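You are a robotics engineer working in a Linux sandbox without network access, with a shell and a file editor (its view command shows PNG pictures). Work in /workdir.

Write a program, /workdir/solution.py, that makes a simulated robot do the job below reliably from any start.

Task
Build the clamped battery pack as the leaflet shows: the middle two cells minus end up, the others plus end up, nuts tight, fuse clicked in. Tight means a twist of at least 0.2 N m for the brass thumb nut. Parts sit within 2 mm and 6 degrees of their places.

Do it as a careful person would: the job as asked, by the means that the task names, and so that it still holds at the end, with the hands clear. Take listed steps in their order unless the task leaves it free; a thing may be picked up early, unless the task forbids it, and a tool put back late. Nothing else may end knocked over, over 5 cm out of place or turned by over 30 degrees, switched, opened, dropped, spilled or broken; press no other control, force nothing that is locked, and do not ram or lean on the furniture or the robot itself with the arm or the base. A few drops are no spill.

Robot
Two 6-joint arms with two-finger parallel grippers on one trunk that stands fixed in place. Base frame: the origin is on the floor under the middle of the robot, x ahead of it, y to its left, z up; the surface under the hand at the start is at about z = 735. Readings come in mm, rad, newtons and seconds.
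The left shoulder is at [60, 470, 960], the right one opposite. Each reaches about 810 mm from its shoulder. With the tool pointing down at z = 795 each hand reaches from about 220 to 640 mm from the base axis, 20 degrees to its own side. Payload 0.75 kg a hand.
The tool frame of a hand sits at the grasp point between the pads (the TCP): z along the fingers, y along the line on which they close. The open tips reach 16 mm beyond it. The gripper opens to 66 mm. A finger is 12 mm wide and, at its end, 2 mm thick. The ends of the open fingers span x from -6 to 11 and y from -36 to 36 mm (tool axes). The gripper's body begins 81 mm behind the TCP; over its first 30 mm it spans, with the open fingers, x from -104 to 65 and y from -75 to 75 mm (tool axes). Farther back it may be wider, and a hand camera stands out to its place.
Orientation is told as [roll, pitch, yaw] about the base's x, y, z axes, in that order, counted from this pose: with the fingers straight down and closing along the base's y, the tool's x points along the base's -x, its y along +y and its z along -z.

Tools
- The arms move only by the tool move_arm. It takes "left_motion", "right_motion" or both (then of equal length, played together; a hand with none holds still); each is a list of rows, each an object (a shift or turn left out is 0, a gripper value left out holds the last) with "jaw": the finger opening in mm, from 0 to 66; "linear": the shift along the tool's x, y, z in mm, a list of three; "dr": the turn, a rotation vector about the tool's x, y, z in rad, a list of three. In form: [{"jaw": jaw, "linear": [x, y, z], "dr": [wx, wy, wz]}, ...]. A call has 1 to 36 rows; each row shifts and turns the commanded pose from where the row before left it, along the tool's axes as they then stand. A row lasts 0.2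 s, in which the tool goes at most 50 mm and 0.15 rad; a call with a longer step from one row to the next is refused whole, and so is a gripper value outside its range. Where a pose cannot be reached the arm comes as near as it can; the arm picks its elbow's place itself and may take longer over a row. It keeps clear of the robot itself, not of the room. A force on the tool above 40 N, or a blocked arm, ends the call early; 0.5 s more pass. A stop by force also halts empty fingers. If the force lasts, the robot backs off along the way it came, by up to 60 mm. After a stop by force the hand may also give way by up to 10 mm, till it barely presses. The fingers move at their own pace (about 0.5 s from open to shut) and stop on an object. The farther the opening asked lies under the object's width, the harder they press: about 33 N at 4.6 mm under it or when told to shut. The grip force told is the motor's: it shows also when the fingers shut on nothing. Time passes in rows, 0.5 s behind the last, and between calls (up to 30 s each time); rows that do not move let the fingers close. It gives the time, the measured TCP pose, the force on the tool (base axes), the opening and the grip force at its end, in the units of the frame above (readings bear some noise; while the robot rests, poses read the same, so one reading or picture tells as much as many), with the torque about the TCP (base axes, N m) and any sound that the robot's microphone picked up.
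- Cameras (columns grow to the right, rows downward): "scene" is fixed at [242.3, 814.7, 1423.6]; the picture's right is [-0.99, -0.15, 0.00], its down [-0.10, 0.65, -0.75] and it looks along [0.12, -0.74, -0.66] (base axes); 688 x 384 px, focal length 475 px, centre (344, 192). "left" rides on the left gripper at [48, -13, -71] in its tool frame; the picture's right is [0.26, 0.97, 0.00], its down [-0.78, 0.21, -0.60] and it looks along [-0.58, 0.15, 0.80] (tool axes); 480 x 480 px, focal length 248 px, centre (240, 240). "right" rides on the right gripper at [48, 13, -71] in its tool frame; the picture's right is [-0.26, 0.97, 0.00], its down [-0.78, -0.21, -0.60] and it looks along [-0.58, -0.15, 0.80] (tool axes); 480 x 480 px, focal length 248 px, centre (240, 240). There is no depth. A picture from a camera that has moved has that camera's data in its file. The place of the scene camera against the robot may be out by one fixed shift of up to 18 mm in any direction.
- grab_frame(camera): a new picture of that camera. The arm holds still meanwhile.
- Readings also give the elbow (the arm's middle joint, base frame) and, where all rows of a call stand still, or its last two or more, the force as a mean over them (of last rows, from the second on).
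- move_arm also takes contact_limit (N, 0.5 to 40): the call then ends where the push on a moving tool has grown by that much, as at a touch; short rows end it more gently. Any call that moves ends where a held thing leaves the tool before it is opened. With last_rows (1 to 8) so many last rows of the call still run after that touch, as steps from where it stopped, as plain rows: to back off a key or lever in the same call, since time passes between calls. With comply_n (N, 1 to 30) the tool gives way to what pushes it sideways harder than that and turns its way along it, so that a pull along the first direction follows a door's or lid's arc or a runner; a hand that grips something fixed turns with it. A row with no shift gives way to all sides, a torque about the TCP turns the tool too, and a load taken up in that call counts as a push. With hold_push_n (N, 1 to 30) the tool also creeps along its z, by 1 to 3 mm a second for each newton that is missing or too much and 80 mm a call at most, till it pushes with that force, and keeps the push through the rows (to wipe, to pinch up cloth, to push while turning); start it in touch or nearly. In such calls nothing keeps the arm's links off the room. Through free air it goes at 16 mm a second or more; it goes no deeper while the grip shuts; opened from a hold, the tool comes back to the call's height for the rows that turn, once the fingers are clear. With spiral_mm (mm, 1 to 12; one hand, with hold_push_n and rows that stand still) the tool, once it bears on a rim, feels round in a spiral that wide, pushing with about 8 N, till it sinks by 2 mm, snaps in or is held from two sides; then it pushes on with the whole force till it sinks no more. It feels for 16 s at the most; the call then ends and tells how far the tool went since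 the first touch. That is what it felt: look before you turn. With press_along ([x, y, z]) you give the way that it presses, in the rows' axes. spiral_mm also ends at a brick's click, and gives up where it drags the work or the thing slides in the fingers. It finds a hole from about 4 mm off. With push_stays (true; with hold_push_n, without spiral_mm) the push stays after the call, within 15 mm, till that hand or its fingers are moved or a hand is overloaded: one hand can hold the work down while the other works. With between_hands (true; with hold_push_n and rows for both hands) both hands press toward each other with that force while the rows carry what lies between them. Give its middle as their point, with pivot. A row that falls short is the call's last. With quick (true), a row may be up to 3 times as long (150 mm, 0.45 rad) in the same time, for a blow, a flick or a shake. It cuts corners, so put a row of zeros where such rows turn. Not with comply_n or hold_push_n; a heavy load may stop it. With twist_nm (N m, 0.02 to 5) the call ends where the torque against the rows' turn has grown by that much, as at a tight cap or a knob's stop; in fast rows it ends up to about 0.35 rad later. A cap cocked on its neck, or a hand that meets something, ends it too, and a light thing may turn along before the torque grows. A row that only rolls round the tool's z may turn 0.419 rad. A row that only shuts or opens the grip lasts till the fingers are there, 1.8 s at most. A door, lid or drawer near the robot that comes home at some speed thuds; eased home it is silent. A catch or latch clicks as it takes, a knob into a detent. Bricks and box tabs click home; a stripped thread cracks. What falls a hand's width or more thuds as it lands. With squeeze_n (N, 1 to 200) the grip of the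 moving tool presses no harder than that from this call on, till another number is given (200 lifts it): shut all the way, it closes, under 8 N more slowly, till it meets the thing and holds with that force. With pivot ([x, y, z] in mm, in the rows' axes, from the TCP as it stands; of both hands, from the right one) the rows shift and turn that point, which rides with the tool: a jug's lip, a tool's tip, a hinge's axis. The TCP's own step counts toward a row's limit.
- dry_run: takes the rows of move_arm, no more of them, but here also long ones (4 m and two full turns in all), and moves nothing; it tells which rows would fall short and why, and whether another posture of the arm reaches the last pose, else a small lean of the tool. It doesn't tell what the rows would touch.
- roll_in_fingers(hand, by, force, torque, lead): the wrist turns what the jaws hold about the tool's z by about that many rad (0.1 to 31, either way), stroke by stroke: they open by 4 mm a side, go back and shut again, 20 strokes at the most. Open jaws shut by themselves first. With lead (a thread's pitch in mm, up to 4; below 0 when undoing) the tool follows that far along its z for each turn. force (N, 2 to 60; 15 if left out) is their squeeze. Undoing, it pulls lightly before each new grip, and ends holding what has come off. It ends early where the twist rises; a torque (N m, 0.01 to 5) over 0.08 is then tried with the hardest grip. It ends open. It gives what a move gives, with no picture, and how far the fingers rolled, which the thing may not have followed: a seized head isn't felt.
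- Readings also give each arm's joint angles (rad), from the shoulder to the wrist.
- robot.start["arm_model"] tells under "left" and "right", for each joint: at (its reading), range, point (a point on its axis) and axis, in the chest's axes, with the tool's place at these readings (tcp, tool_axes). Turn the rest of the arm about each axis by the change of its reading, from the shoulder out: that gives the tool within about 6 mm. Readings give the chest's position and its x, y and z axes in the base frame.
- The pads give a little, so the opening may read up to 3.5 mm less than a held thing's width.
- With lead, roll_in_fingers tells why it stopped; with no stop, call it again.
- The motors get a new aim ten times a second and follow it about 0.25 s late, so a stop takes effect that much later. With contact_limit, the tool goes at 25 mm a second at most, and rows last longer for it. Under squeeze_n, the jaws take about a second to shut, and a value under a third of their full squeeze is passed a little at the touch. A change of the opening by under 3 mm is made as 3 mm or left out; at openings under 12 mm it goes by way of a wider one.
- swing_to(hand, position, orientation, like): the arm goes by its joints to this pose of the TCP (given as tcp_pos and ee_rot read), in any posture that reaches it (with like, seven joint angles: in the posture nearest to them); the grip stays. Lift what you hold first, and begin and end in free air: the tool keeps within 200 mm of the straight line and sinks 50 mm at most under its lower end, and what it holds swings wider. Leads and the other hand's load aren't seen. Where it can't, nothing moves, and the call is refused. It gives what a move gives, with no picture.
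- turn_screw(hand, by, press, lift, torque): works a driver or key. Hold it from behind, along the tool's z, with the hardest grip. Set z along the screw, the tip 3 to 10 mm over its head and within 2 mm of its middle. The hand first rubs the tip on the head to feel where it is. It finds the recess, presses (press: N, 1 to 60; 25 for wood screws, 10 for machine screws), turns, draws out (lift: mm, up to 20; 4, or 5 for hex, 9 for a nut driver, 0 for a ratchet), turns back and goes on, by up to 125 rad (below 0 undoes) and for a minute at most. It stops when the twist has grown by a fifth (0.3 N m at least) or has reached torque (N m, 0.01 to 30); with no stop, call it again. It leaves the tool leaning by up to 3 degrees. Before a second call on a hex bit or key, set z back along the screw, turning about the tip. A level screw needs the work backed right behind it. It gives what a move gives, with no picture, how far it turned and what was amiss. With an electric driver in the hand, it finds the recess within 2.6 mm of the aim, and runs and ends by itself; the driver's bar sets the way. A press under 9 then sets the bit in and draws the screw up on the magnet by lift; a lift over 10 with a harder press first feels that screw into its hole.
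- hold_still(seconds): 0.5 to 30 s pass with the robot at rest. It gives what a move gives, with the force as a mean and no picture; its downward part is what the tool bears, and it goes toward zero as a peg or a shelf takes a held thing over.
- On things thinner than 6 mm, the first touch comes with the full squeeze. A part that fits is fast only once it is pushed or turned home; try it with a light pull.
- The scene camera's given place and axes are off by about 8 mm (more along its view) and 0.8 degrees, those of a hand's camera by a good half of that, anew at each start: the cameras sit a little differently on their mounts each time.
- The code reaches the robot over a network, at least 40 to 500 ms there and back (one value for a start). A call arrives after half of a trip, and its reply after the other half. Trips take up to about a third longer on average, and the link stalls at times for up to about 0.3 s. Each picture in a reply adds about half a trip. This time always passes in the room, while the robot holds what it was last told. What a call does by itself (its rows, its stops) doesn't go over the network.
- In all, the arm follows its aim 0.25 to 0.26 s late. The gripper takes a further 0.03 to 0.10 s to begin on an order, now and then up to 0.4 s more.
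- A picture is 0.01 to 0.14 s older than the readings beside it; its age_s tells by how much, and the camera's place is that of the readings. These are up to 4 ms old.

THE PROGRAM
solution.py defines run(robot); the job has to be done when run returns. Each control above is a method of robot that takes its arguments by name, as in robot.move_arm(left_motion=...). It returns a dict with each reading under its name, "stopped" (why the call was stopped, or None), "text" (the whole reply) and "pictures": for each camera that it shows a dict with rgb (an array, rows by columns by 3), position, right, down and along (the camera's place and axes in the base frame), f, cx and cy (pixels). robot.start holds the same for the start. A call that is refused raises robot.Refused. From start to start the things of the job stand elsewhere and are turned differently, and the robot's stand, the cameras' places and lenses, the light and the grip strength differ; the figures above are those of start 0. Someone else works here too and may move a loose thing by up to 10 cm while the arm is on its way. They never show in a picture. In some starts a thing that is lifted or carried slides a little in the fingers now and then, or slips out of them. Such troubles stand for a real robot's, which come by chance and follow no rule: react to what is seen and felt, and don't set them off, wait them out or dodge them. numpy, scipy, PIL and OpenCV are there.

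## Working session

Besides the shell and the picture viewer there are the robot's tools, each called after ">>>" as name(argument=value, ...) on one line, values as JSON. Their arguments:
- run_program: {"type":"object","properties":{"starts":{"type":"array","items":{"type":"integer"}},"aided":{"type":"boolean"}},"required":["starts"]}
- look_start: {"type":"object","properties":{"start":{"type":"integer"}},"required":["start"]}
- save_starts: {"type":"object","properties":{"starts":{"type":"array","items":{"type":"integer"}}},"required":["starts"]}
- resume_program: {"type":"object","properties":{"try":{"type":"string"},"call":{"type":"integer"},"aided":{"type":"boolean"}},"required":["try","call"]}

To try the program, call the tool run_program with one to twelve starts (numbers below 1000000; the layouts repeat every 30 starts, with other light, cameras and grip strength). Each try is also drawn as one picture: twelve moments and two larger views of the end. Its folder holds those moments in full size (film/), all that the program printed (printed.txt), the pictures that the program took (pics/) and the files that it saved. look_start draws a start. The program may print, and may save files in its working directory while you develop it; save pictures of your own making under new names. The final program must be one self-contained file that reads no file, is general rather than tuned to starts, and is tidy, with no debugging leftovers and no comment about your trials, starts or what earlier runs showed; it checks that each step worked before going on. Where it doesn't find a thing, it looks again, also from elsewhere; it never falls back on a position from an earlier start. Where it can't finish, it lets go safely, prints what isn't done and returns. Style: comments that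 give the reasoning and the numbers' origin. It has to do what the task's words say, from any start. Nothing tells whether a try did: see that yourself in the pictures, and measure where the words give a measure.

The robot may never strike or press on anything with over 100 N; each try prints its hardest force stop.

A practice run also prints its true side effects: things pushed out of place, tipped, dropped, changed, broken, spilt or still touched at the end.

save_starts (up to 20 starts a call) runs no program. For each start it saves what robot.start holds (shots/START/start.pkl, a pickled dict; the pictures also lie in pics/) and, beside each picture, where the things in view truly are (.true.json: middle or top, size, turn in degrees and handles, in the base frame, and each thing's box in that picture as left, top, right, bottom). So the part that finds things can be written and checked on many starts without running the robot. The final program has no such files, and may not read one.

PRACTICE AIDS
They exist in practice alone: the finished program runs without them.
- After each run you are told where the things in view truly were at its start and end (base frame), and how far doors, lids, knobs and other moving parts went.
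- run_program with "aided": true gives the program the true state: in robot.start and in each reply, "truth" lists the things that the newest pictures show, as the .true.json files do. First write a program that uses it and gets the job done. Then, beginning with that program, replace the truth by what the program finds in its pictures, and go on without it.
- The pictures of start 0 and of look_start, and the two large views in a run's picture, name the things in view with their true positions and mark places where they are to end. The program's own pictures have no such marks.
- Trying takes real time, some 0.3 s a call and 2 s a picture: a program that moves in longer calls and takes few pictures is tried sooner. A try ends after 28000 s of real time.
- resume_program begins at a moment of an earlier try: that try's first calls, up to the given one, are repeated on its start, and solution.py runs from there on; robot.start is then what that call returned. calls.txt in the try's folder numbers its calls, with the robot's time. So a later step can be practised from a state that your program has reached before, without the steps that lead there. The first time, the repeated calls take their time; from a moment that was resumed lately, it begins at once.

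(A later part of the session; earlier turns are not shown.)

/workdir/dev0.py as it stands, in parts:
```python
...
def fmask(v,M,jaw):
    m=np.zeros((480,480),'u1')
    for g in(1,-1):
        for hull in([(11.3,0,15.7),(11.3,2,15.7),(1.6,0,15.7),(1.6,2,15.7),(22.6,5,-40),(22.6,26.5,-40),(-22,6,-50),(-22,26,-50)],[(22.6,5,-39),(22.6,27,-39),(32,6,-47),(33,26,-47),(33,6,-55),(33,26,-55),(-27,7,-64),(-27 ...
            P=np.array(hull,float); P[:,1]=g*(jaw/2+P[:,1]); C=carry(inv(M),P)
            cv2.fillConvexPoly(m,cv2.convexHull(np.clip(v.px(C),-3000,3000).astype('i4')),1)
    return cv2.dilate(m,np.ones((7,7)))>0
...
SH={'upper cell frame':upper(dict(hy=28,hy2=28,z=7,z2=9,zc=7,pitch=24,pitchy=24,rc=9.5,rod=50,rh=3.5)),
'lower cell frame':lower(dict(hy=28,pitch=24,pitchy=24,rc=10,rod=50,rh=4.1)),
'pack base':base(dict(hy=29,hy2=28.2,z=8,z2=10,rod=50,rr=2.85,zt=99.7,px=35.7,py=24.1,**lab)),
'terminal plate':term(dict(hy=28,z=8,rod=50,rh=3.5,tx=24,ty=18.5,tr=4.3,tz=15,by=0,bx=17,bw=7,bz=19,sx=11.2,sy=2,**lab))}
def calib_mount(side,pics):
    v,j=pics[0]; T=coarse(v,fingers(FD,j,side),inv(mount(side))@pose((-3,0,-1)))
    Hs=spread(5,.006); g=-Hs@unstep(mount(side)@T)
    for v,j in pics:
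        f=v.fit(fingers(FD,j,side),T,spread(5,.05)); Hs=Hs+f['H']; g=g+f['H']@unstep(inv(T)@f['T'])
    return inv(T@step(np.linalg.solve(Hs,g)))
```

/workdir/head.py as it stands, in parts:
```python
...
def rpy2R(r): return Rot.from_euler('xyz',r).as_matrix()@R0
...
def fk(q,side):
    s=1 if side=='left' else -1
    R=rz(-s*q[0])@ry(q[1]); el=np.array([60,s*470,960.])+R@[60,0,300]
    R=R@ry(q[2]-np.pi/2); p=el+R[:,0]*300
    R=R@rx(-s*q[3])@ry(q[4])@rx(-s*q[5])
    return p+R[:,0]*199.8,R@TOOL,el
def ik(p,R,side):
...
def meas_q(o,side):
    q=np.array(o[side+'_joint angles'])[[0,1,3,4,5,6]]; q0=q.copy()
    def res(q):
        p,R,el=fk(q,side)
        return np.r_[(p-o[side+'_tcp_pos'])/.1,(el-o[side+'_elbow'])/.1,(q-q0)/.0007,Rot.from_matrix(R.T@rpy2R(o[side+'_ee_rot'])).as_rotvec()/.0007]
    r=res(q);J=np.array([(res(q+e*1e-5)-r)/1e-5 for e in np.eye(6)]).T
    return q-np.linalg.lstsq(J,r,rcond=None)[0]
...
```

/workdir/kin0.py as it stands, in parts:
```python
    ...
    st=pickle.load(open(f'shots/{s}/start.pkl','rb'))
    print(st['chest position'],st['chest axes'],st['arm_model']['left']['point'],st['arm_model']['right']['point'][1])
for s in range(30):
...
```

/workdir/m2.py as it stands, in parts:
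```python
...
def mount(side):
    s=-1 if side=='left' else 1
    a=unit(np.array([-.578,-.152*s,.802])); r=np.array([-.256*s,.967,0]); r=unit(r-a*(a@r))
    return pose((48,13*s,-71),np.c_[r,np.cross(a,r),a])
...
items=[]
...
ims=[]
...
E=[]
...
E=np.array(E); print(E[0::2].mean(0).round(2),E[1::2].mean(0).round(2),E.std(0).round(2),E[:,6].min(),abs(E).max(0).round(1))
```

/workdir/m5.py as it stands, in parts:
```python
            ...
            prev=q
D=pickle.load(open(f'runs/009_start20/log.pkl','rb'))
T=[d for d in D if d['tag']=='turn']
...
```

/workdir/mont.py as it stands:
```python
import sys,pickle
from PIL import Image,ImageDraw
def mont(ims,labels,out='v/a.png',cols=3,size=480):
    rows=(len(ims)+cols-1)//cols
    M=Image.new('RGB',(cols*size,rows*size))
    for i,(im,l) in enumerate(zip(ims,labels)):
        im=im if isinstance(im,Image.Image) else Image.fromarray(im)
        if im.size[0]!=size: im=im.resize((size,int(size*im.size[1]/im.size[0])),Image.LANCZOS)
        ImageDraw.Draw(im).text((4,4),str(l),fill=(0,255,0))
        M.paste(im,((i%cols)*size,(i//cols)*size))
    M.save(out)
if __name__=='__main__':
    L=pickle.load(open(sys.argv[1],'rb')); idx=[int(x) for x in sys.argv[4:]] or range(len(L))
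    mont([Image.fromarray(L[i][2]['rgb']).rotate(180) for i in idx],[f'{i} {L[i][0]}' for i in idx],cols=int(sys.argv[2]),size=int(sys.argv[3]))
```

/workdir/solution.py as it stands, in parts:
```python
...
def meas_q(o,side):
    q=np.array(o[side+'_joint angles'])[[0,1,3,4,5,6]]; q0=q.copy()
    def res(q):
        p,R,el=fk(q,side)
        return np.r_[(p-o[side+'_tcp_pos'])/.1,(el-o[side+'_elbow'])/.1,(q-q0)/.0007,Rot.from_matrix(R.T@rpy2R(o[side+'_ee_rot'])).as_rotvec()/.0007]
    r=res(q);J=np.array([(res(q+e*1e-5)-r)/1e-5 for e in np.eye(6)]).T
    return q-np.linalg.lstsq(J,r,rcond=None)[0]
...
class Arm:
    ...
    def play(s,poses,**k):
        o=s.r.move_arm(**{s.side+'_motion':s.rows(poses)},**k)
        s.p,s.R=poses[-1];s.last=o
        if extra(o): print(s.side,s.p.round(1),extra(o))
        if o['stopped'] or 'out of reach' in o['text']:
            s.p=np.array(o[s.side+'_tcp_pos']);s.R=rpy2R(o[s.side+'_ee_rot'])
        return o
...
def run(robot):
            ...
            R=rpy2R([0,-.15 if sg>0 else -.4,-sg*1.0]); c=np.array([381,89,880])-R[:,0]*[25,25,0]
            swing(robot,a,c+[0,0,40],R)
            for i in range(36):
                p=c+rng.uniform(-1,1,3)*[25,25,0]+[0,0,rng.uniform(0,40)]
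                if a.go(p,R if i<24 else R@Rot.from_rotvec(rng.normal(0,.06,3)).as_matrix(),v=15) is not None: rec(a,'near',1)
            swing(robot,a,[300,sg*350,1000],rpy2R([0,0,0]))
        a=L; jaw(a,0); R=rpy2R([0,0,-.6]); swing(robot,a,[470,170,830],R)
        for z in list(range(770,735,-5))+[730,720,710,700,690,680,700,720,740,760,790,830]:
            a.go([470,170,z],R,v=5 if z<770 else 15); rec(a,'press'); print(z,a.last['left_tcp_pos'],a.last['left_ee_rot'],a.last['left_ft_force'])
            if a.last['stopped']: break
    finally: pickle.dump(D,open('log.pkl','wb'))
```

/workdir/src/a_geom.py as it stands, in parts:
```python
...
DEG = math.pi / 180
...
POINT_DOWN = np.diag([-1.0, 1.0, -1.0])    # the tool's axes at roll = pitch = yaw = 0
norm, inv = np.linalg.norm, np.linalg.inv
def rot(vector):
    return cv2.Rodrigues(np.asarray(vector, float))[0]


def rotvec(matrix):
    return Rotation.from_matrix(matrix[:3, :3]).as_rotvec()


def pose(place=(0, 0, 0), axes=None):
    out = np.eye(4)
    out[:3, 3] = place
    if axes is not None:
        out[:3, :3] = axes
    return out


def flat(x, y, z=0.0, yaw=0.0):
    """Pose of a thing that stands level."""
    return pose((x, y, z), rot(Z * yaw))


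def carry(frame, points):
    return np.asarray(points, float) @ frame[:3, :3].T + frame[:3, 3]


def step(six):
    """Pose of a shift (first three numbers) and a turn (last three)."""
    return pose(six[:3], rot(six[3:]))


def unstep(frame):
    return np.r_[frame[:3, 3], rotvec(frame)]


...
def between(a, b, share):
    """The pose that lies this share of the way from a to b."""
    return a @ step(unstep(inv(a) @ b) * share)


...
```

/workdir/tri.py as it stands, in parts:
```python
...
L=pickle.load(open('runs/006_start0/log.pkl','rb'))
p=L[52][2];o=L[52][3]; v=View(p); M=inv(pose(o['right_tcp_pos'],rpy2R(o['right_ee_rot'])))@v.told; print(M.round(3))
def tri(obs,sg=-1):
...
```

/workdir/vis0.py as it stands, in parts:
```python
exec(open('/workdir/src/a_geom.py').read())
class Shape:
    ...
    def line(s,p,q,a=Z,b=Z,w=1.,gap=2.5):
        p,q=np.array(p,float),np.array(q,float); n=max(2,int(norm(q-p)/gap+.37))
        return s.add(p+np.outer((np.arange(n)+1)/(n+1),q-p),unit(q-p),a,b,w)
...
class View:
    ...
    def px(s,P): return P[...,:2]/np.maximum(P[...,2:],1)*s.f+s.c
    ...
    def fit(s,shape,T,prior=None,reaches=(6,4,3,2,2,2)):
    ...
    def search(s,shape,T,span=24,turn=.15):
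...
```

View /workdir/v/a.png

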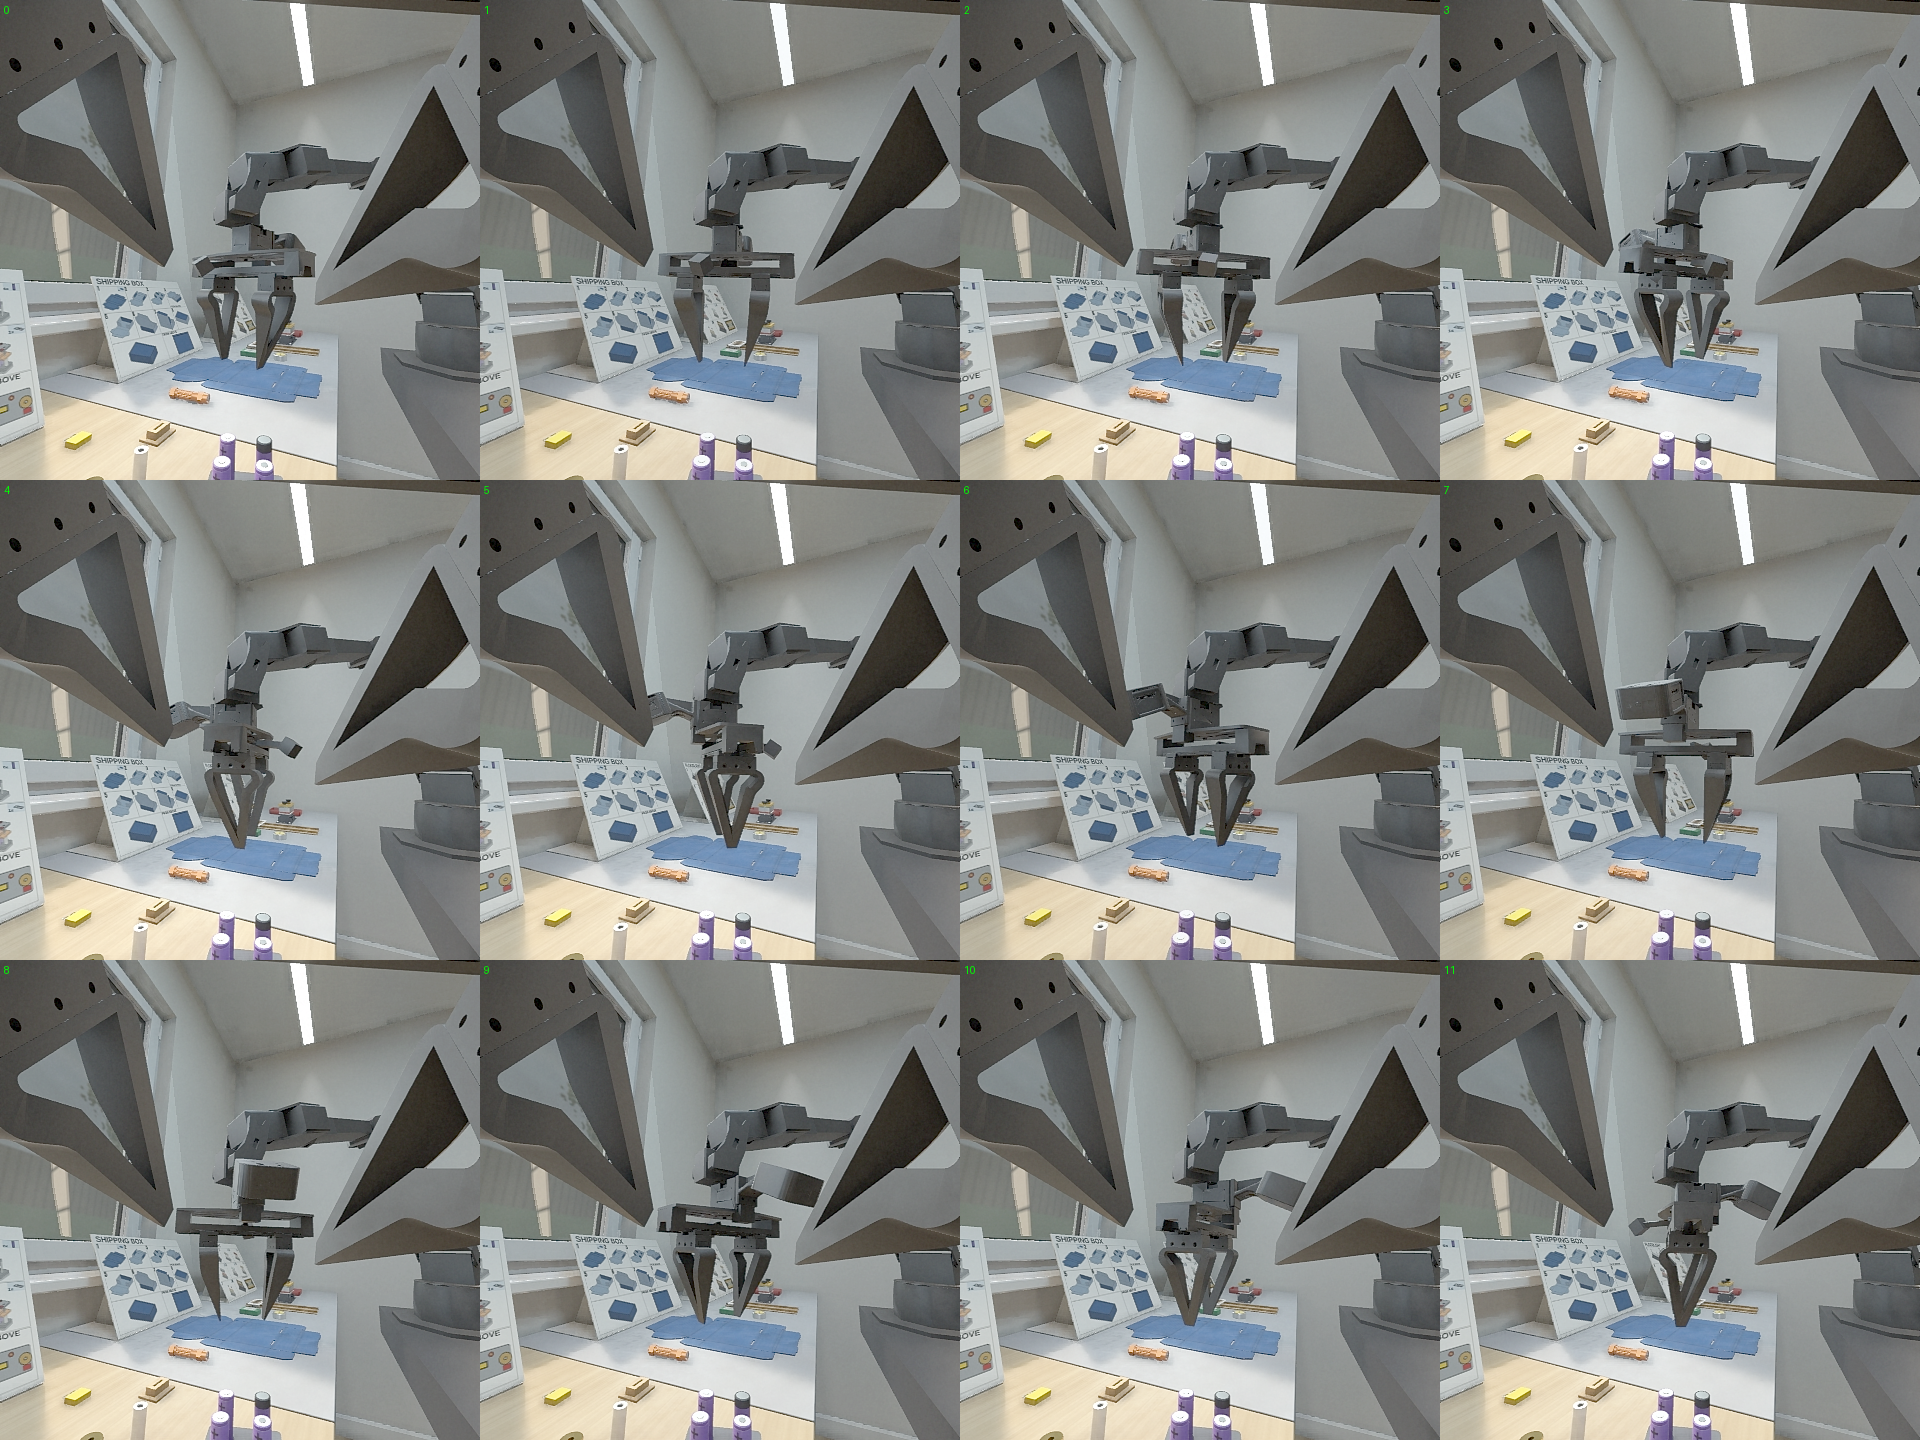

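```bash
cd /workdir; cat > m6.py <<'E'
from dev0 import *
D=pickle.load(open(f'runs/009_start20/log.pkl','rb'))
T=[d for d in D if d['tag']=='turn']; ims=[]
for i,ax in((4,0),(10,0),(11,0),(1,1),(8,1),(7,1)):
    d=T[i]; v=View(d['pic']); o=d['o']; H=pose(o['right_tcp_pos'],rpy2R(o['right_ee_rot'])); C=inv(v.told)@H
    a,z=np.meshgrid(np.arange(-130,110,.4),np.arange(-180,60,.4)); P=np.zeros(a.shape+(3,)); P[...,ax]=a; P[...,2]=z
    if ax==0: P[...,1]=0
    uv=v.px(carry(C,P)).astype('f4'); im=cv2.remap((255*(v.rgb/255.)**.55).astype('u1'),uv,None,cv2.INTER_CUBIC)
    for g in range(-120,110,20): cv2.line(im,(int((g+130)/.4),0),(int((g+130)/.4),600),(255,0,0) if g==0 else (0,160,0),1); cv2.putText(im,str(g),(int((g+130)/.4),595),0,.35,(255,0,0))
    for g in range(-180,60,20): cv2.line(im,(0,int((g+180)/.4)),(600,int((g+180)/.4)),(255,0,0) if g==0 else (0,160,0),1); cv2.putText(im,str(g),(0,int((g+180)/.4)),0,.35,(255,0,0))
    ims.append(im); print(inv(C)[:3,3].round())
mont(ims,range(6),cols=3,size=600)
E
python3 m6.py
```

```text
[ 83. 261. -61.]
[-118. -247.  -61.]
[  13. -273.  -61.]
[266. -63. -62.]
[-272.  -33.  -61.]
[-254.  102.  -61.]
```

View /workdir/v/a.png

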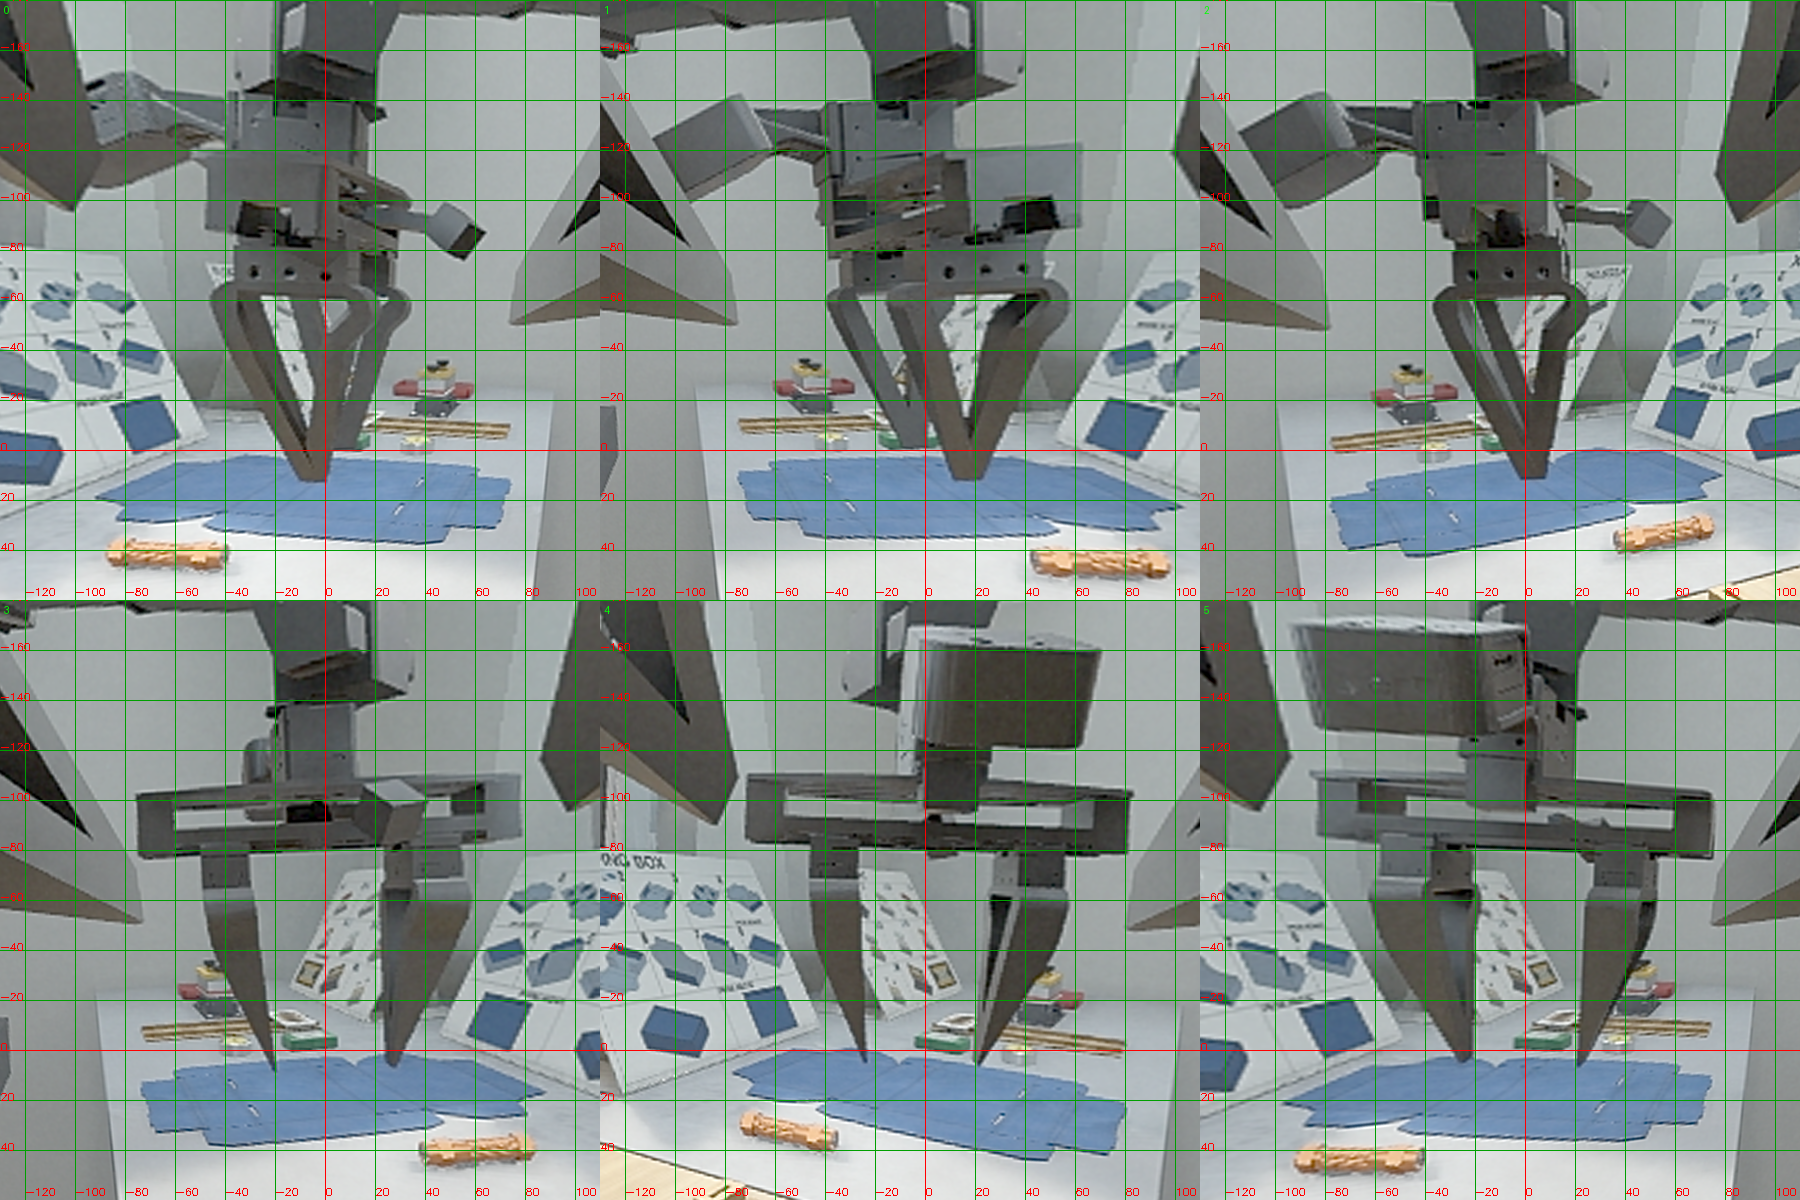

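```bash
cd /workdir
cat > m7.py <<'E'
from dev0 import *
from scipy.optimize import least_squares
out={}
for st in(20,50):
    D=pickle.load(open(f'runs/009_start{st}/log.pkl','rb'))
    for side in('left','right'):
        M=calib_mount(side,[(View(d['pic']),d['o'][side+'_gripper_width']) for d in D if d['tag']=='jaw' and d['side']==side][::-1][1:])
        print(st,side,(M[:3,3]-mount(side)[:3,3]).round(1)); R=[]; W=flat(381,89,735,153*DEG); sh=SH['pack base']
        for d in D:
            if d['tag']=='near' and d['side']==side:
                v=View(d['pic']); v.mask=fmask(v,M,66); q=meas_q(d['o'],side); C=pose(*fk(q,side)[:2])@M; T=inv(C)@W
                if not R: T=v.search(sh,T)[1]
                f=v.fit(sh,T); f=v.fit(sh,f['T'],reaches=(2,2)); 
                if f['good']>.6 and (not R or R[-1]['good']<.6): W=C@f['T']
                R.append(dict(q=q,T=f['T'],H=f['H'],good=f['good'],c=ik(*d['cmd'],side),age=d['pic'].get('age_s')))
        print(np.round([r['good'] for r in R],2)); out[st,side]=(M,R)
pickle.dump(out,open('fits009.pkl','wb'))
E
python3 m7.py
cat > m8.py <<'E'
from dev0 import *
from scipy.optimize import least_squares
def sq(H):
    w,U=np.linalg.eigh(H); return (U*np.sqrt(np.maximum(w,0))).T
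for (st,side),(M,R) in pickle.load(open('fits009.pkl','rb')).items():
    for i,r in enumerate(R): r['dir']=np.sign(r['q']-R[i-1]['q']); r['lag']=r['q']-r['c']
    R=[r for r in R[1:] if r['good']>.6]; W=flat(381,89,735,153*DEG)
    for mode in(0,1,2):
        def res(v,full=False):
            O=W@flat(*v[:3]*1000,v[3]); e=[];E=[]
            for r in R:
                dq=v[4:10]+(v[10:16]*r['dir'] if mode==1 else v[10:16]*r['lag']*100 if mode==2 else 0)
                Hd=pose(*fk(r['q']+dq,side)[:2])@pose((-3.2,0,0)); d=unstep(inv(r['T'])@inv(Hd@M)@O); e+=list(sq(inv(inv(r['H'])+np.diag([.1**2]*3+[.001**2]*3)))@d)
                tip=carry(inv(M),[3,0,15]); E.append(np.r_[carry(inv(O)@Hd@M,tip)-carry(inv(r['T']),tip),d[3:]*57])
            return np.array(E) if full else np.r_[e,v[4:10]/[.01,.01,.01,.04,.04,.04],v[10:]/.01]
        s=least_squares(res,np.zeros(16),x_scale=.01,max_nfev=15); v=s.x*1000
        print(st,side,len(R),mode,'cost %.0f'%s.cost,'rms',res(s.x,True).std(0).round(2),'off',v[4:10].round(),v[10:].round(1))
    print(np.sqrt(np.diag(np.mean([inv(r['H']) for r in R],0)))*[1,1,1,57,57,57])
E
python3 m8.py
```

```text
20 left [ 8.6 -0.9 -9.8]
[0.97 0.98 0.98 0.97 0.96 0.97 0.98 0.98 0.97 0.96 0.96 0.98 0.99 0.99 0.97 0.97 0.94 0.94 0.98 0.98 0.98 0.95 0.94 0.97 0.97 0.97 0.96 0.97 0.98 0.98 0.95 1.   0.97 0.98 0.97 0.92]
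20 right [ 4.8  0.1 -4.5]
[0.96 0.98 0.98 0.96 0.98 0.96 0.97 0.99 0.97 0.99 0.96 0.97 0.96 0.97 0.98 0.96 0.99 0.95 0.98]
50 left [1.7 4.  4. ]
[0.97 0.97 0.93 0.97 0.98 0.9  0.96 0.97 0.96 0.99 0.97 0.9  0.98 0.98 0.96 0.97 0.87 0.95 0.93 0.95 0.9  0.9  1.   0.96 0.98 0.97 0.97 0.99 0.97 0.98 0.89 0.88 0.97 0.87 0.96 0.97]
50 right [-0.3 -0.7 -0.4]
[0.99 0.98 0.97 0.97 0.97 0.98 0.97 0.97 0.98 0.95 0.94 0.97 0.97 0.95 0.98 0.99 0.98 0.95 0.96]
20 left 35 0 cost 435 rms [0.72 0.31 0.51 0.08 0.28 0.07] off [ -0.  -5.  22. -17.  -5.  44.] [0. 0. 0. 0. 0. 0.]
20 left 35 1 cost 329 rms [0.74 0.3  0.54 0.08 0.28 0.08] off [ -0.   0.   6. -16.   5.  44.] [ 0.2  0.   0.5  0.6 -0.3  0.7]
20 left 35 2 cost 295 rms [0.72 0.27 0.53 0.07 0.28 0.06] off [  0.  -2.  15. -17.  -1.  46.] [-1.5 -0.  -0.5 -3.  -0.1 -2.1]
[0.15299587 0.07237856 0.37140846 0.10535301 0.19636624 0.09497222]
20 right 18 0 cost 252 rms [0.21 0.33 0.46 0.07 0.06 0.04] off [ -0.  -7.  14.  -4. -17. -49.] [0. 0. 0. 0. 0. 0.]
20 right 18 1 cost 190 rms [0.2  0.29 0.4  0.08 0.06 0.05] off [ -0.  -4.   5.  -5. -11. -46.] [ 0.1  0.3  0.2  0.4 -1.  -0.3]
20 right 18 2 cost 199 rms [0.22 0.29 0.46 0.07 0.06 0.05] off [ -0.   7.   6.  -6. -22. -41.] [-1.2 -0.1 -0.6 -3.4 -0.7 -0.4]
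[0.06691482 0.09038068 0.17630396 0.08778207 0.07959031 0.08116649]
50 left 35 0 cost 125 rms [0.92 0.26 0.3  0.12 0.38 0.08] off [ -0.   1.  14. -16.  -2.  43.] [0. 0. 0. 0. 0. 0.]
50 left 35 1 cost 114 rms [0.91 0.25 0.32 0.12 0.38 0.08] off [  0.   3.   9. -16.   1.  43.] [0.1 0.  0.2 0.2 0.  0.2]
50 left 35 2 cost 112 rms [0.91 0.25 0.31 0.12 0.38 0.08] off [  0.   2.  13. -16.  -2.  44.] [-0.5 -0.  -0.3 -1.  -0.5 -0.2]
[0.1657123  0.07799072 0.38241664 0.11894294 0.24827375 0.1125523 ]
50 right 18 0 cost 52 rms [0.16 0.14 0.2  0.03 0.04 0.03] off [  0.  -2.   7.  -4. -14. -49.] [0. 0. 0. 0. 0. 0.]
50 right 18 1 cost 41 rms [0.17 0.13 0.16 0.04 0.06 0.04] off [  0.  -1.   5.  -4. -14. -48.] [ 0.2  0.2  0.1  0.6 -0.2  0.7]
50 right 18 2 cost 38 rms [0.14 0.14 0.17 0.03 0.05 0.03] off [ -0.  -1.   8.  -5. -15. -47.] [-1.  -0.1 -0.1 -2.  -0.1 -1.8]
[0.07315283 0.09076709 0.18702957 0.08469437 0.0846396  0.08091061]
```

```bash
cd /workdir
cat > src/b_arm.py <<'E'


# ---------------------------------------------------------------------------
# Arms.  Link lengths and joint ranges are those of robot.start["arm_model"].
# The "hand" frame has the tool's axes, with its origin midway between the
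# very ends of the fingertips, because those are what has to be placed.
# ---------------------------------------------------------------------------
UPPER_ARM, ELBOW_OFFSET, FOREARM, WRIST_TO_TCP = 300.0, 60.0, 300.0, 199.8
LINK_TO_TOOL = np.array([[0, 0, 1], [0, 1, 0], [-1, 0, 0.0]])
JOINT_LOW = np.array([-3.0, -1.75, 0.36, -1.6, 0.25, -2.85])   # elbow bent, wrist not straight
JOINT_HIGH = np.array([3.0, 1.15, 3.0, 1.6, 2.1, 2.85])
TCP_TO_HAND = pose((3.3, 0, 15.7))
WIDEST = 66.0


def about(axis, angle):
    """Rotations about one coordinate axis, for an array of angles."""
    out = np.zeros(np.shape(angle) + (3, 3))
    i, j = (axis + 1) % 3, (axis + 2) % 3
    out[..., axis, axis] = 1
    out[..., i, i] = out[..., j, j] = np.cos(angle)
    out[..., j, i] = np.sin(angle)
    out[..., i, j] = -np.sin(angle)
    return out


def shoulder(sign):
    return np.array([60.0, 470.0 * sign, 960.0])


def forward(joints, sign):
    """TCP poses and elbow places for joint angles (any leading axes)."""
    q = np.moveaxis(joints, -1, 0)
    axes = about(2, -sign * q[0]) @ about(1, q[1])
    elbow = shoulder(sign) + axes @ [ELBOW_OFFSET, 0, UPPER_ARM]
    axes = axes @ about(1, q[2] - math.pi / 2)
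    wrist = elbow + axes[..., 0] * FOREARM
    axes = axes @ about(0, -sign * q[3]) @ about(1, q[4]) @ about(0, -sign * q[5])
    return pose(wrist + axes[..., 0] * WRIST_TO_TCP, axes @ LINK_TO_TOOL), elbow


def inverse(tcp, sign):
    """Elbow-up joint angles for TCP poses.  Out of reach, the elbow comes out straight."""
    wrist = tcp[..., :3, 3] - WRIST_TO_TCP * tcp[..., :3, 2] - shoulder(sign)
    bearing = np.arctan2(wrist[..., 1], wrist[..., 0])
    span, upper = norm(wrist, axis=-1), math.hypot(UPPER_ARM, ELBOW_OFFSET)
    kink = math.atan2(ELBOW_OFFSET, UPPER_ARM)
    rise = np.arccos(np.clip((upper ** 2 + span ** 2 - FOREARM ** 2) / (2 * upper * span), -1, 1))
    bend = np.arccos(np.clip((span ** 2 - upper ** 2 - FOREARM ** 2) / (2 * upper * FOREARM), -1, 1))
    lift, fold = np.arccos(wrist[..., 2] / span) - rise - kink, bend + kink
    forearm = about(2, bearing) @ about(1, lift + fold - math.pi / 2)
    rest = np.swapaxes(forearm, -1, -2) @ tcp[..., :3, :3] @ LINK_TO_TOOL.T
    return np.stack([-sign * bearing, lift, fold,
                     -sign * np.arctan2(rest[..., 1, 0], -rest[..., 2, 0]),
                     np.arccos(np.clip(rest[..., 0, 0], -1, 1)),
                     -sign * np.arctan2(rest[..., 0, 1], rest[..., 0, 2])], -1)


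def jacobian(function, values, nudge=1e-6):
    middle = function(values)
    return middle, np.array([function(values + e) - middle for e in np.eye(len(values)) * nudge]).T / nudge


class Trouble(Exception):
    """A step did not go as planned."""


class Arm:
    """One arm: where its hand truly is, and moves that allow for the joints' friction."""

    def __init__(self, robot, side):
        self.robot, self.side, self.sign = robot, side, 1 if side == 'left' else -1
        # What the readings leave out: six joint offsets, the shoulder's shift, the roll axis' shift.
        self.errors = np.zeros(11)
        self.mount = None            # the camera's pose in the hand frame
        self.held = None             # the thing in the fingers
        self.command = None          # joint angles last commanded, None where that is not known
        self.read(robot.start)

    def read(self, reply):
        """Take in a reply.  The rounded joint angles are refined with the TCP and elbow readings."""
        get = lambda name: np.array(reply[f'{self.side}_{name}'], float)
        told = get('joint angles')[[0, 1, 3, 4, 5, 6]]
        tcp = pose(get('tcp_pos'), Rotation.from_euler('xyz', get('ee_rot')).as_matrix() @ POINT_DOWN)

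        def misfit(joints):
            at, elbow = forward(joints, self.sign)
            off = unstep(inv(tcp) @ at)
            return np.r_[off[:3] / 0.1, (elbow - get('elbow')) / 0.1, off[3:] / 7e-4, (joints - told) / 7e-4]

        off, slope = jacobian(misfit, told)
        self.joints = told - np.linalg.lstsq(slope, off, rcond=None)[0]
        self.jaw, self.force, self.torque = float(get('gripper_width')), get('ft_force'), get('wrist_torque')
        self.text = reply['text']

    def hand_at(self, joints, errors=None):
        errors = self.errors if errors is None else errors
        tcp = forward(joints + errors[:6], self.sign)[0]
        return pose(errors[6:9]) @ tcp @ pose((*errors[9:11], 0)) @ TCP_TO_HAND

    def joints_for(self, hands):
        tcp = pose(-self.errors[6:9]) @ hands @ inv(pose((*self.errors[9:11], 0)) @ TCP_TO_HAND)
        return inverse(tcp, self.sign) - self.errors[:6]

    def reaches(self, hands, margin=0.0):
        joints = self.joints_for(hands)
        return ((joints > JOINT_LOW + margin) & (joints < JOINT_HIGH - margin)).all(-1)

    @property
    def hand(self):
        return self.hand_at(self.joints)

    def lag(self, joints, way):
        """How far each joint rests from its command after moving the given way (-1 to 1).

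        Measured in free air: a sag under gravity, and a friction band that at
        the shoulder grows with the wrist's distance from it.
        """
        tcp = forward(joints, self.sign)[0]
        out = norm((tcp[:3, 3] - WRIST_TO_TCP * tcp[:3, 2] - shoulder(self.sign))[:2])
        sag = np.array([0, 0.054 * out - 1.5, 6.5, 0, 1.2, 0])
        band = np.array([2.4, 0.026 * out + 9.5, 9.0, 2.2, 4.5, 3.0])
        return (sag - band * way) / 1000

    def jump(self, joints):
        """Swing to these joint angles, which also makes the commanded pose known."""
        tcp = forward(joints, self.sign)[0]
        turn = Rotation.from_matrix(tcp[:3, :3] @ POINT_DOWN).as_euler('xyz')
        self.read(self.robot.swing_to(hand=self.side, position=tcp[:3, 3].tolist(), orientation=turn.tolist(),
                                      like=np.insert(joints, 2, 0).tolist()))
        self.command = joints

    def play(self, commands, jaw=None, **options):
        """Command these joint angles row by row.  Tells whether all rows ran."""
        if self.command is None:
            self.command = self.joints - self.lag(self.joints, 0)
        rows, before = [], forward(self.command, self.sign)[0]
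        for tcp in forward(np.array(commands), self.sign)[0]:
            move = unstep(inv(before) @ tcp)
            count = int(max(norm(move[:3]) / 48, norm(move[3:]) / 0.145)) + 1     # a row's limits
            for part in [between(before, tcp, (i + 1) / count) for i in range(count)]:
                move, before = unstep(inv(before) @ part), part
                rows.append({'linear': move[:3].tolist(), 'dr': move[3:].tolist()})
        if jaw is not None:
            rows[0]['jaw'] = float(jaw)
        for first in range(0, len(rows), 36):
            reply = self.robot.move_arm(**{f'{self.side}_motion': rows[first:first + 36]}, **options)
            self.read(reply)
            if reply['stopped'] or 'out of reach' in self.text or 'would meet' in self.text:
                self.command = self.joints if reply['stopped'] else None
                return False
        self.command = commands[-1]
        return True

    def follow(self, path, **options):
        """Go through these joint angles, each commanded with the lag that its way there brings."""
        path = np.vstack([self.joints, path])
        # Under a milliradian or so a joint does better to stay where it is stuck.
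        ways = np.tanh(np.diff(path, axis=0) * min(len(path) - 1, 6) / 1e-3)
        return self.play([q - self.lag(q, way) for q, way in zip(path[1:], ways)], **options)

    def line(self, hand, pace=10.0, **options):
        """Move the hand straight to a pose, by `pace` mm a row."""
        start = self.hand
        move = unstep(inv(start) @ hand)
        count = int(max(norm(move[:3]) / pace, norm(move[3:]) / 0.1)) + 1
        return self.follow(self.joints_for(np.array([between(start, hand, (i + 1) / count)
                                                     for i in range(count)])), **options)

    def grip(self, jaw, **options):
        self.read(self.robot.move_arm(**{f'{self.side}_motion': [{'jaw': float(jaw)}]}, **options))
E
python3 - <<'E'
import re
s=open('/workdir/src/a_geom.py').read()
s=s.replace('''def pose(place=(0, 0, 0), axes=None):
    out = np.eye(4)
    out[:3, 3] = place
    if axes is not None:
        out[:3, :3] = axes
    return out
''','''def pose(place=(0, 0, 0), axes=np.eye(3)):
    """A pose, or an array of them where place or axes have leading axes."""
    out = np.zeros(np.broadcast_shapes(np.shape(place)[:-1], axes.shape[:-2]) + (4, 4))
    out[..., :3, :3], out[..., :3, 3], out[..., 3, 3] = axes, place, 1
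    return out
''').replace('''    return a @ step(unstep(inv(a) @ b) * share)''','''    return a @ step(unstep(inv(a) @ b) * share)''')
open('/workdir/src/a_geom.py','w').write(s)
E
cat > build.py <<'E'
import sys,glob
parts=sorted(glob.glob('/workdir/src/[a-y]_*.py'))
s=''.join(open(p).read() for p in parts)
for extra in sys.argv[1:]: s+='\n\n'+open('/workdir/'+extra).read()
open('/workdir/solution.py','w').write(s)
E
cat > lib.py <<'E'
import glob,pickle,sys,time
exec(compile(''.join(open(p).read() for p in sorted(glob.glob('/workdir/src/[a-y]_*.py'))),'/workdir/solution.py','exec'))
from mont import mont
np.set_printoptions(suppress=True,linewidth=200)
E
cat > p_survey.py <<'E'
import pickle
def aim(x,y,z,yaw,tilt): return pose((x,y,z),rot(Z*yaw*DEG)@rot(-Y*tilt*DEG)@POINT_DOWN)
VIEWS={'left':[(300,400,950,0,-10),(470,380,940,-10,-10),(440,150,940,-25,-8),(290,130,950,-20,-10),(380,90,930,50,-5),(400,250,930,-110,0),(520,120,930,-50,12)],
 'right':[(300,-260,950,0,-10),(470,-230,940,0,-10),(420,-100,940,20,0),(290,-40,950,15,-8),(340,-40,930,95,0),(400,-100,920,-45,0),(480,-30,920,45,18)]}
def run(robot):
    D=[]; A=[Arm(robot,s) for s in('left','right')]
    def rec(a,tag):
        g=robot.grab_frame(camera=a.side); D.append(dict(tag=tag,side=a.side,q=a.joints,jaw=a.jaw,pic=g['pictures'][a.side],truth=g.get('truth')))
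    def go(a,h):
        q=a.joints_for(h); n=int(abs(q-a.joints).max()/.1)+2; s=(1-np.cos(np.arange(1,n+1)/n*np.pi))/2
        if not a.follow(a.joints+(q-a.joints)*s[:,None]): print('stop',a.text[-300:])
    try:
        for a in A: a.jump(a.joints_for(aim(300,400*a.sign,980,0,-10)))
        for a in A:
            for j in(50,35,20): a.grip(j); rec(a,'jaw')
            a.grip(66)
            for v in VIEWS[a.side]: go(a,aim(*v)); rec(a,'view')
            go(a,aim(300,400*a.sign,980,0,-10))
        rng=np.random.default_rng(int(robot.start['left_tcp_pos'][0]*10)); E=[]
        for i in range(24):
            a=A[1]; r=rng.uniform(430,560); t=rng.choice([0,0,15]); r+=t*3; az=rng.uniform(35,55); mode=i%6
            h=aim(60+r*np.cos(az*DEG),-470+r*np.sin(az*DEG),870,az+(rng.uniform(-90,90) if t==0 else 0),t); go(a,pose(Z*40)@h); e=[]; off=np.zeros(3)
            for k,z in enumerate((12,6,3,0) if mode<4 else (6,6,6,6,0)):
                goal=pose(Z*z)@h; a.line(pose(off)@goal,pace=10 if k==0 else (10,1.5,10,1.5,10,10)[mode]); err=goal[:3,3]-a.hand[:3,3]
                if mode in(2,3,5): off=off+.6*err
                e.append(np.r_[rot(-Z*az*DEG)@err,rotvec(a.hand@inv(goal))])
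            E.append((mode,r,t,np.array(e)))
        D.append(dict(tag='servo',E=E))
    finally: pickle.dump(D,open('log.pkl','wb'))
E
python3 build.py p_survey.py; python3 - <<'E'
import sys; sys.path.insert(0,'/workdir')
from solution import *
class R: start=pickle.load(open('/workdir/shots/0/start.pkl','rb'))
for s in VIEWS:
    a=Arm(R,s); print(a.hand.round(2))
    for v in VIEWS[s]: h=aim(*v); print(v,a.reaches(h),a.joints_for(h).round(2),abs(a.hand_at(a.joints_for(h))-h).max().round(3))
E
```

```text
[[-1.00000e+00  0.00000e+00 -1.00000e-02  3.07120e+02]
 [ 0.00000e+00  1.00000e+00  1.00000e-02  1.70680e+02]
 [ 1.00000e-02  1.00000e-02 -1.00000e+00  1.07691e+03]
 [ 0.00000e+00  0.00000e+00  0.00000e+00  1.00000e+00]]
(300, 400, 950, 0, -10) True [ 0.24 -0.17  2.1   0.04  1.39  0.23] 0.0
(470, 380, 940, -10, -10) True [0.21 0.38 1.41 0.01 1.53 0.04] 0.0
(440, 150, 940, -25, -8) True [0.68 0.65 0.95 0.03 1.67 0.25] 0.0
(290, 130, 950, -20, -10) True [0.92 0.32 1.47 0.09 1.5  0.56] 0.0
(380, 90, 930, 50, -5) True [0.83 0.5  1.23 0.09 1.4  1.68] 0.0
(400, 250, 930, -110, 0) True [ 0.58  0.21  1.68 -0.    1.25 -1.34] 0.0
(520, 120, 930, -50, 12) True [ 0.63  0.69  0.92  0.05  1.33 -0.25] 0.0
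[[-1.0000e+00 -0.0000e+00 -1.0000e-02  3.3291e+02]
 [-0.0000e+00  1.0000e+00 -1.0000e-02 -1.0949e+02]
 [ 1.0000e-02 -1.0000e-02 -1.0000e+00  1.0067e+03]
 [ 0.0000e+00  0.0000e+00  0.0000e+00  1.0000e+00]]
(300, -260, 950, 0, -10) True [0.64 0.02 1.88 0.11 1.38 0.62] 0.0
(470, -230, 940, 0, -10) True [0.49 0.57 1.1  0.08 1.63 0.49] 0.0
(420, -100, 940, 20, 0) True [0.8  0.6  1.03 0.   1.51 0.45] 0.0
(290, -40, 950, 15, -8) True [1.03 0.57 1.07 0.1  1.61 0.77] 0.0
(340, -40, 930, 95, 0) True [ 1.    0.59  1.08  0.    1.47 -0.66] 0.0
(400, -100, 920, -45, 0) True [0.82 0.54 1.19 0.   1.4  1.61] 0.0
(480, -30, 920, 45, 18) True [ 0.81  0.73  0.89 -0.01  1.2   0.03] 0.0
```

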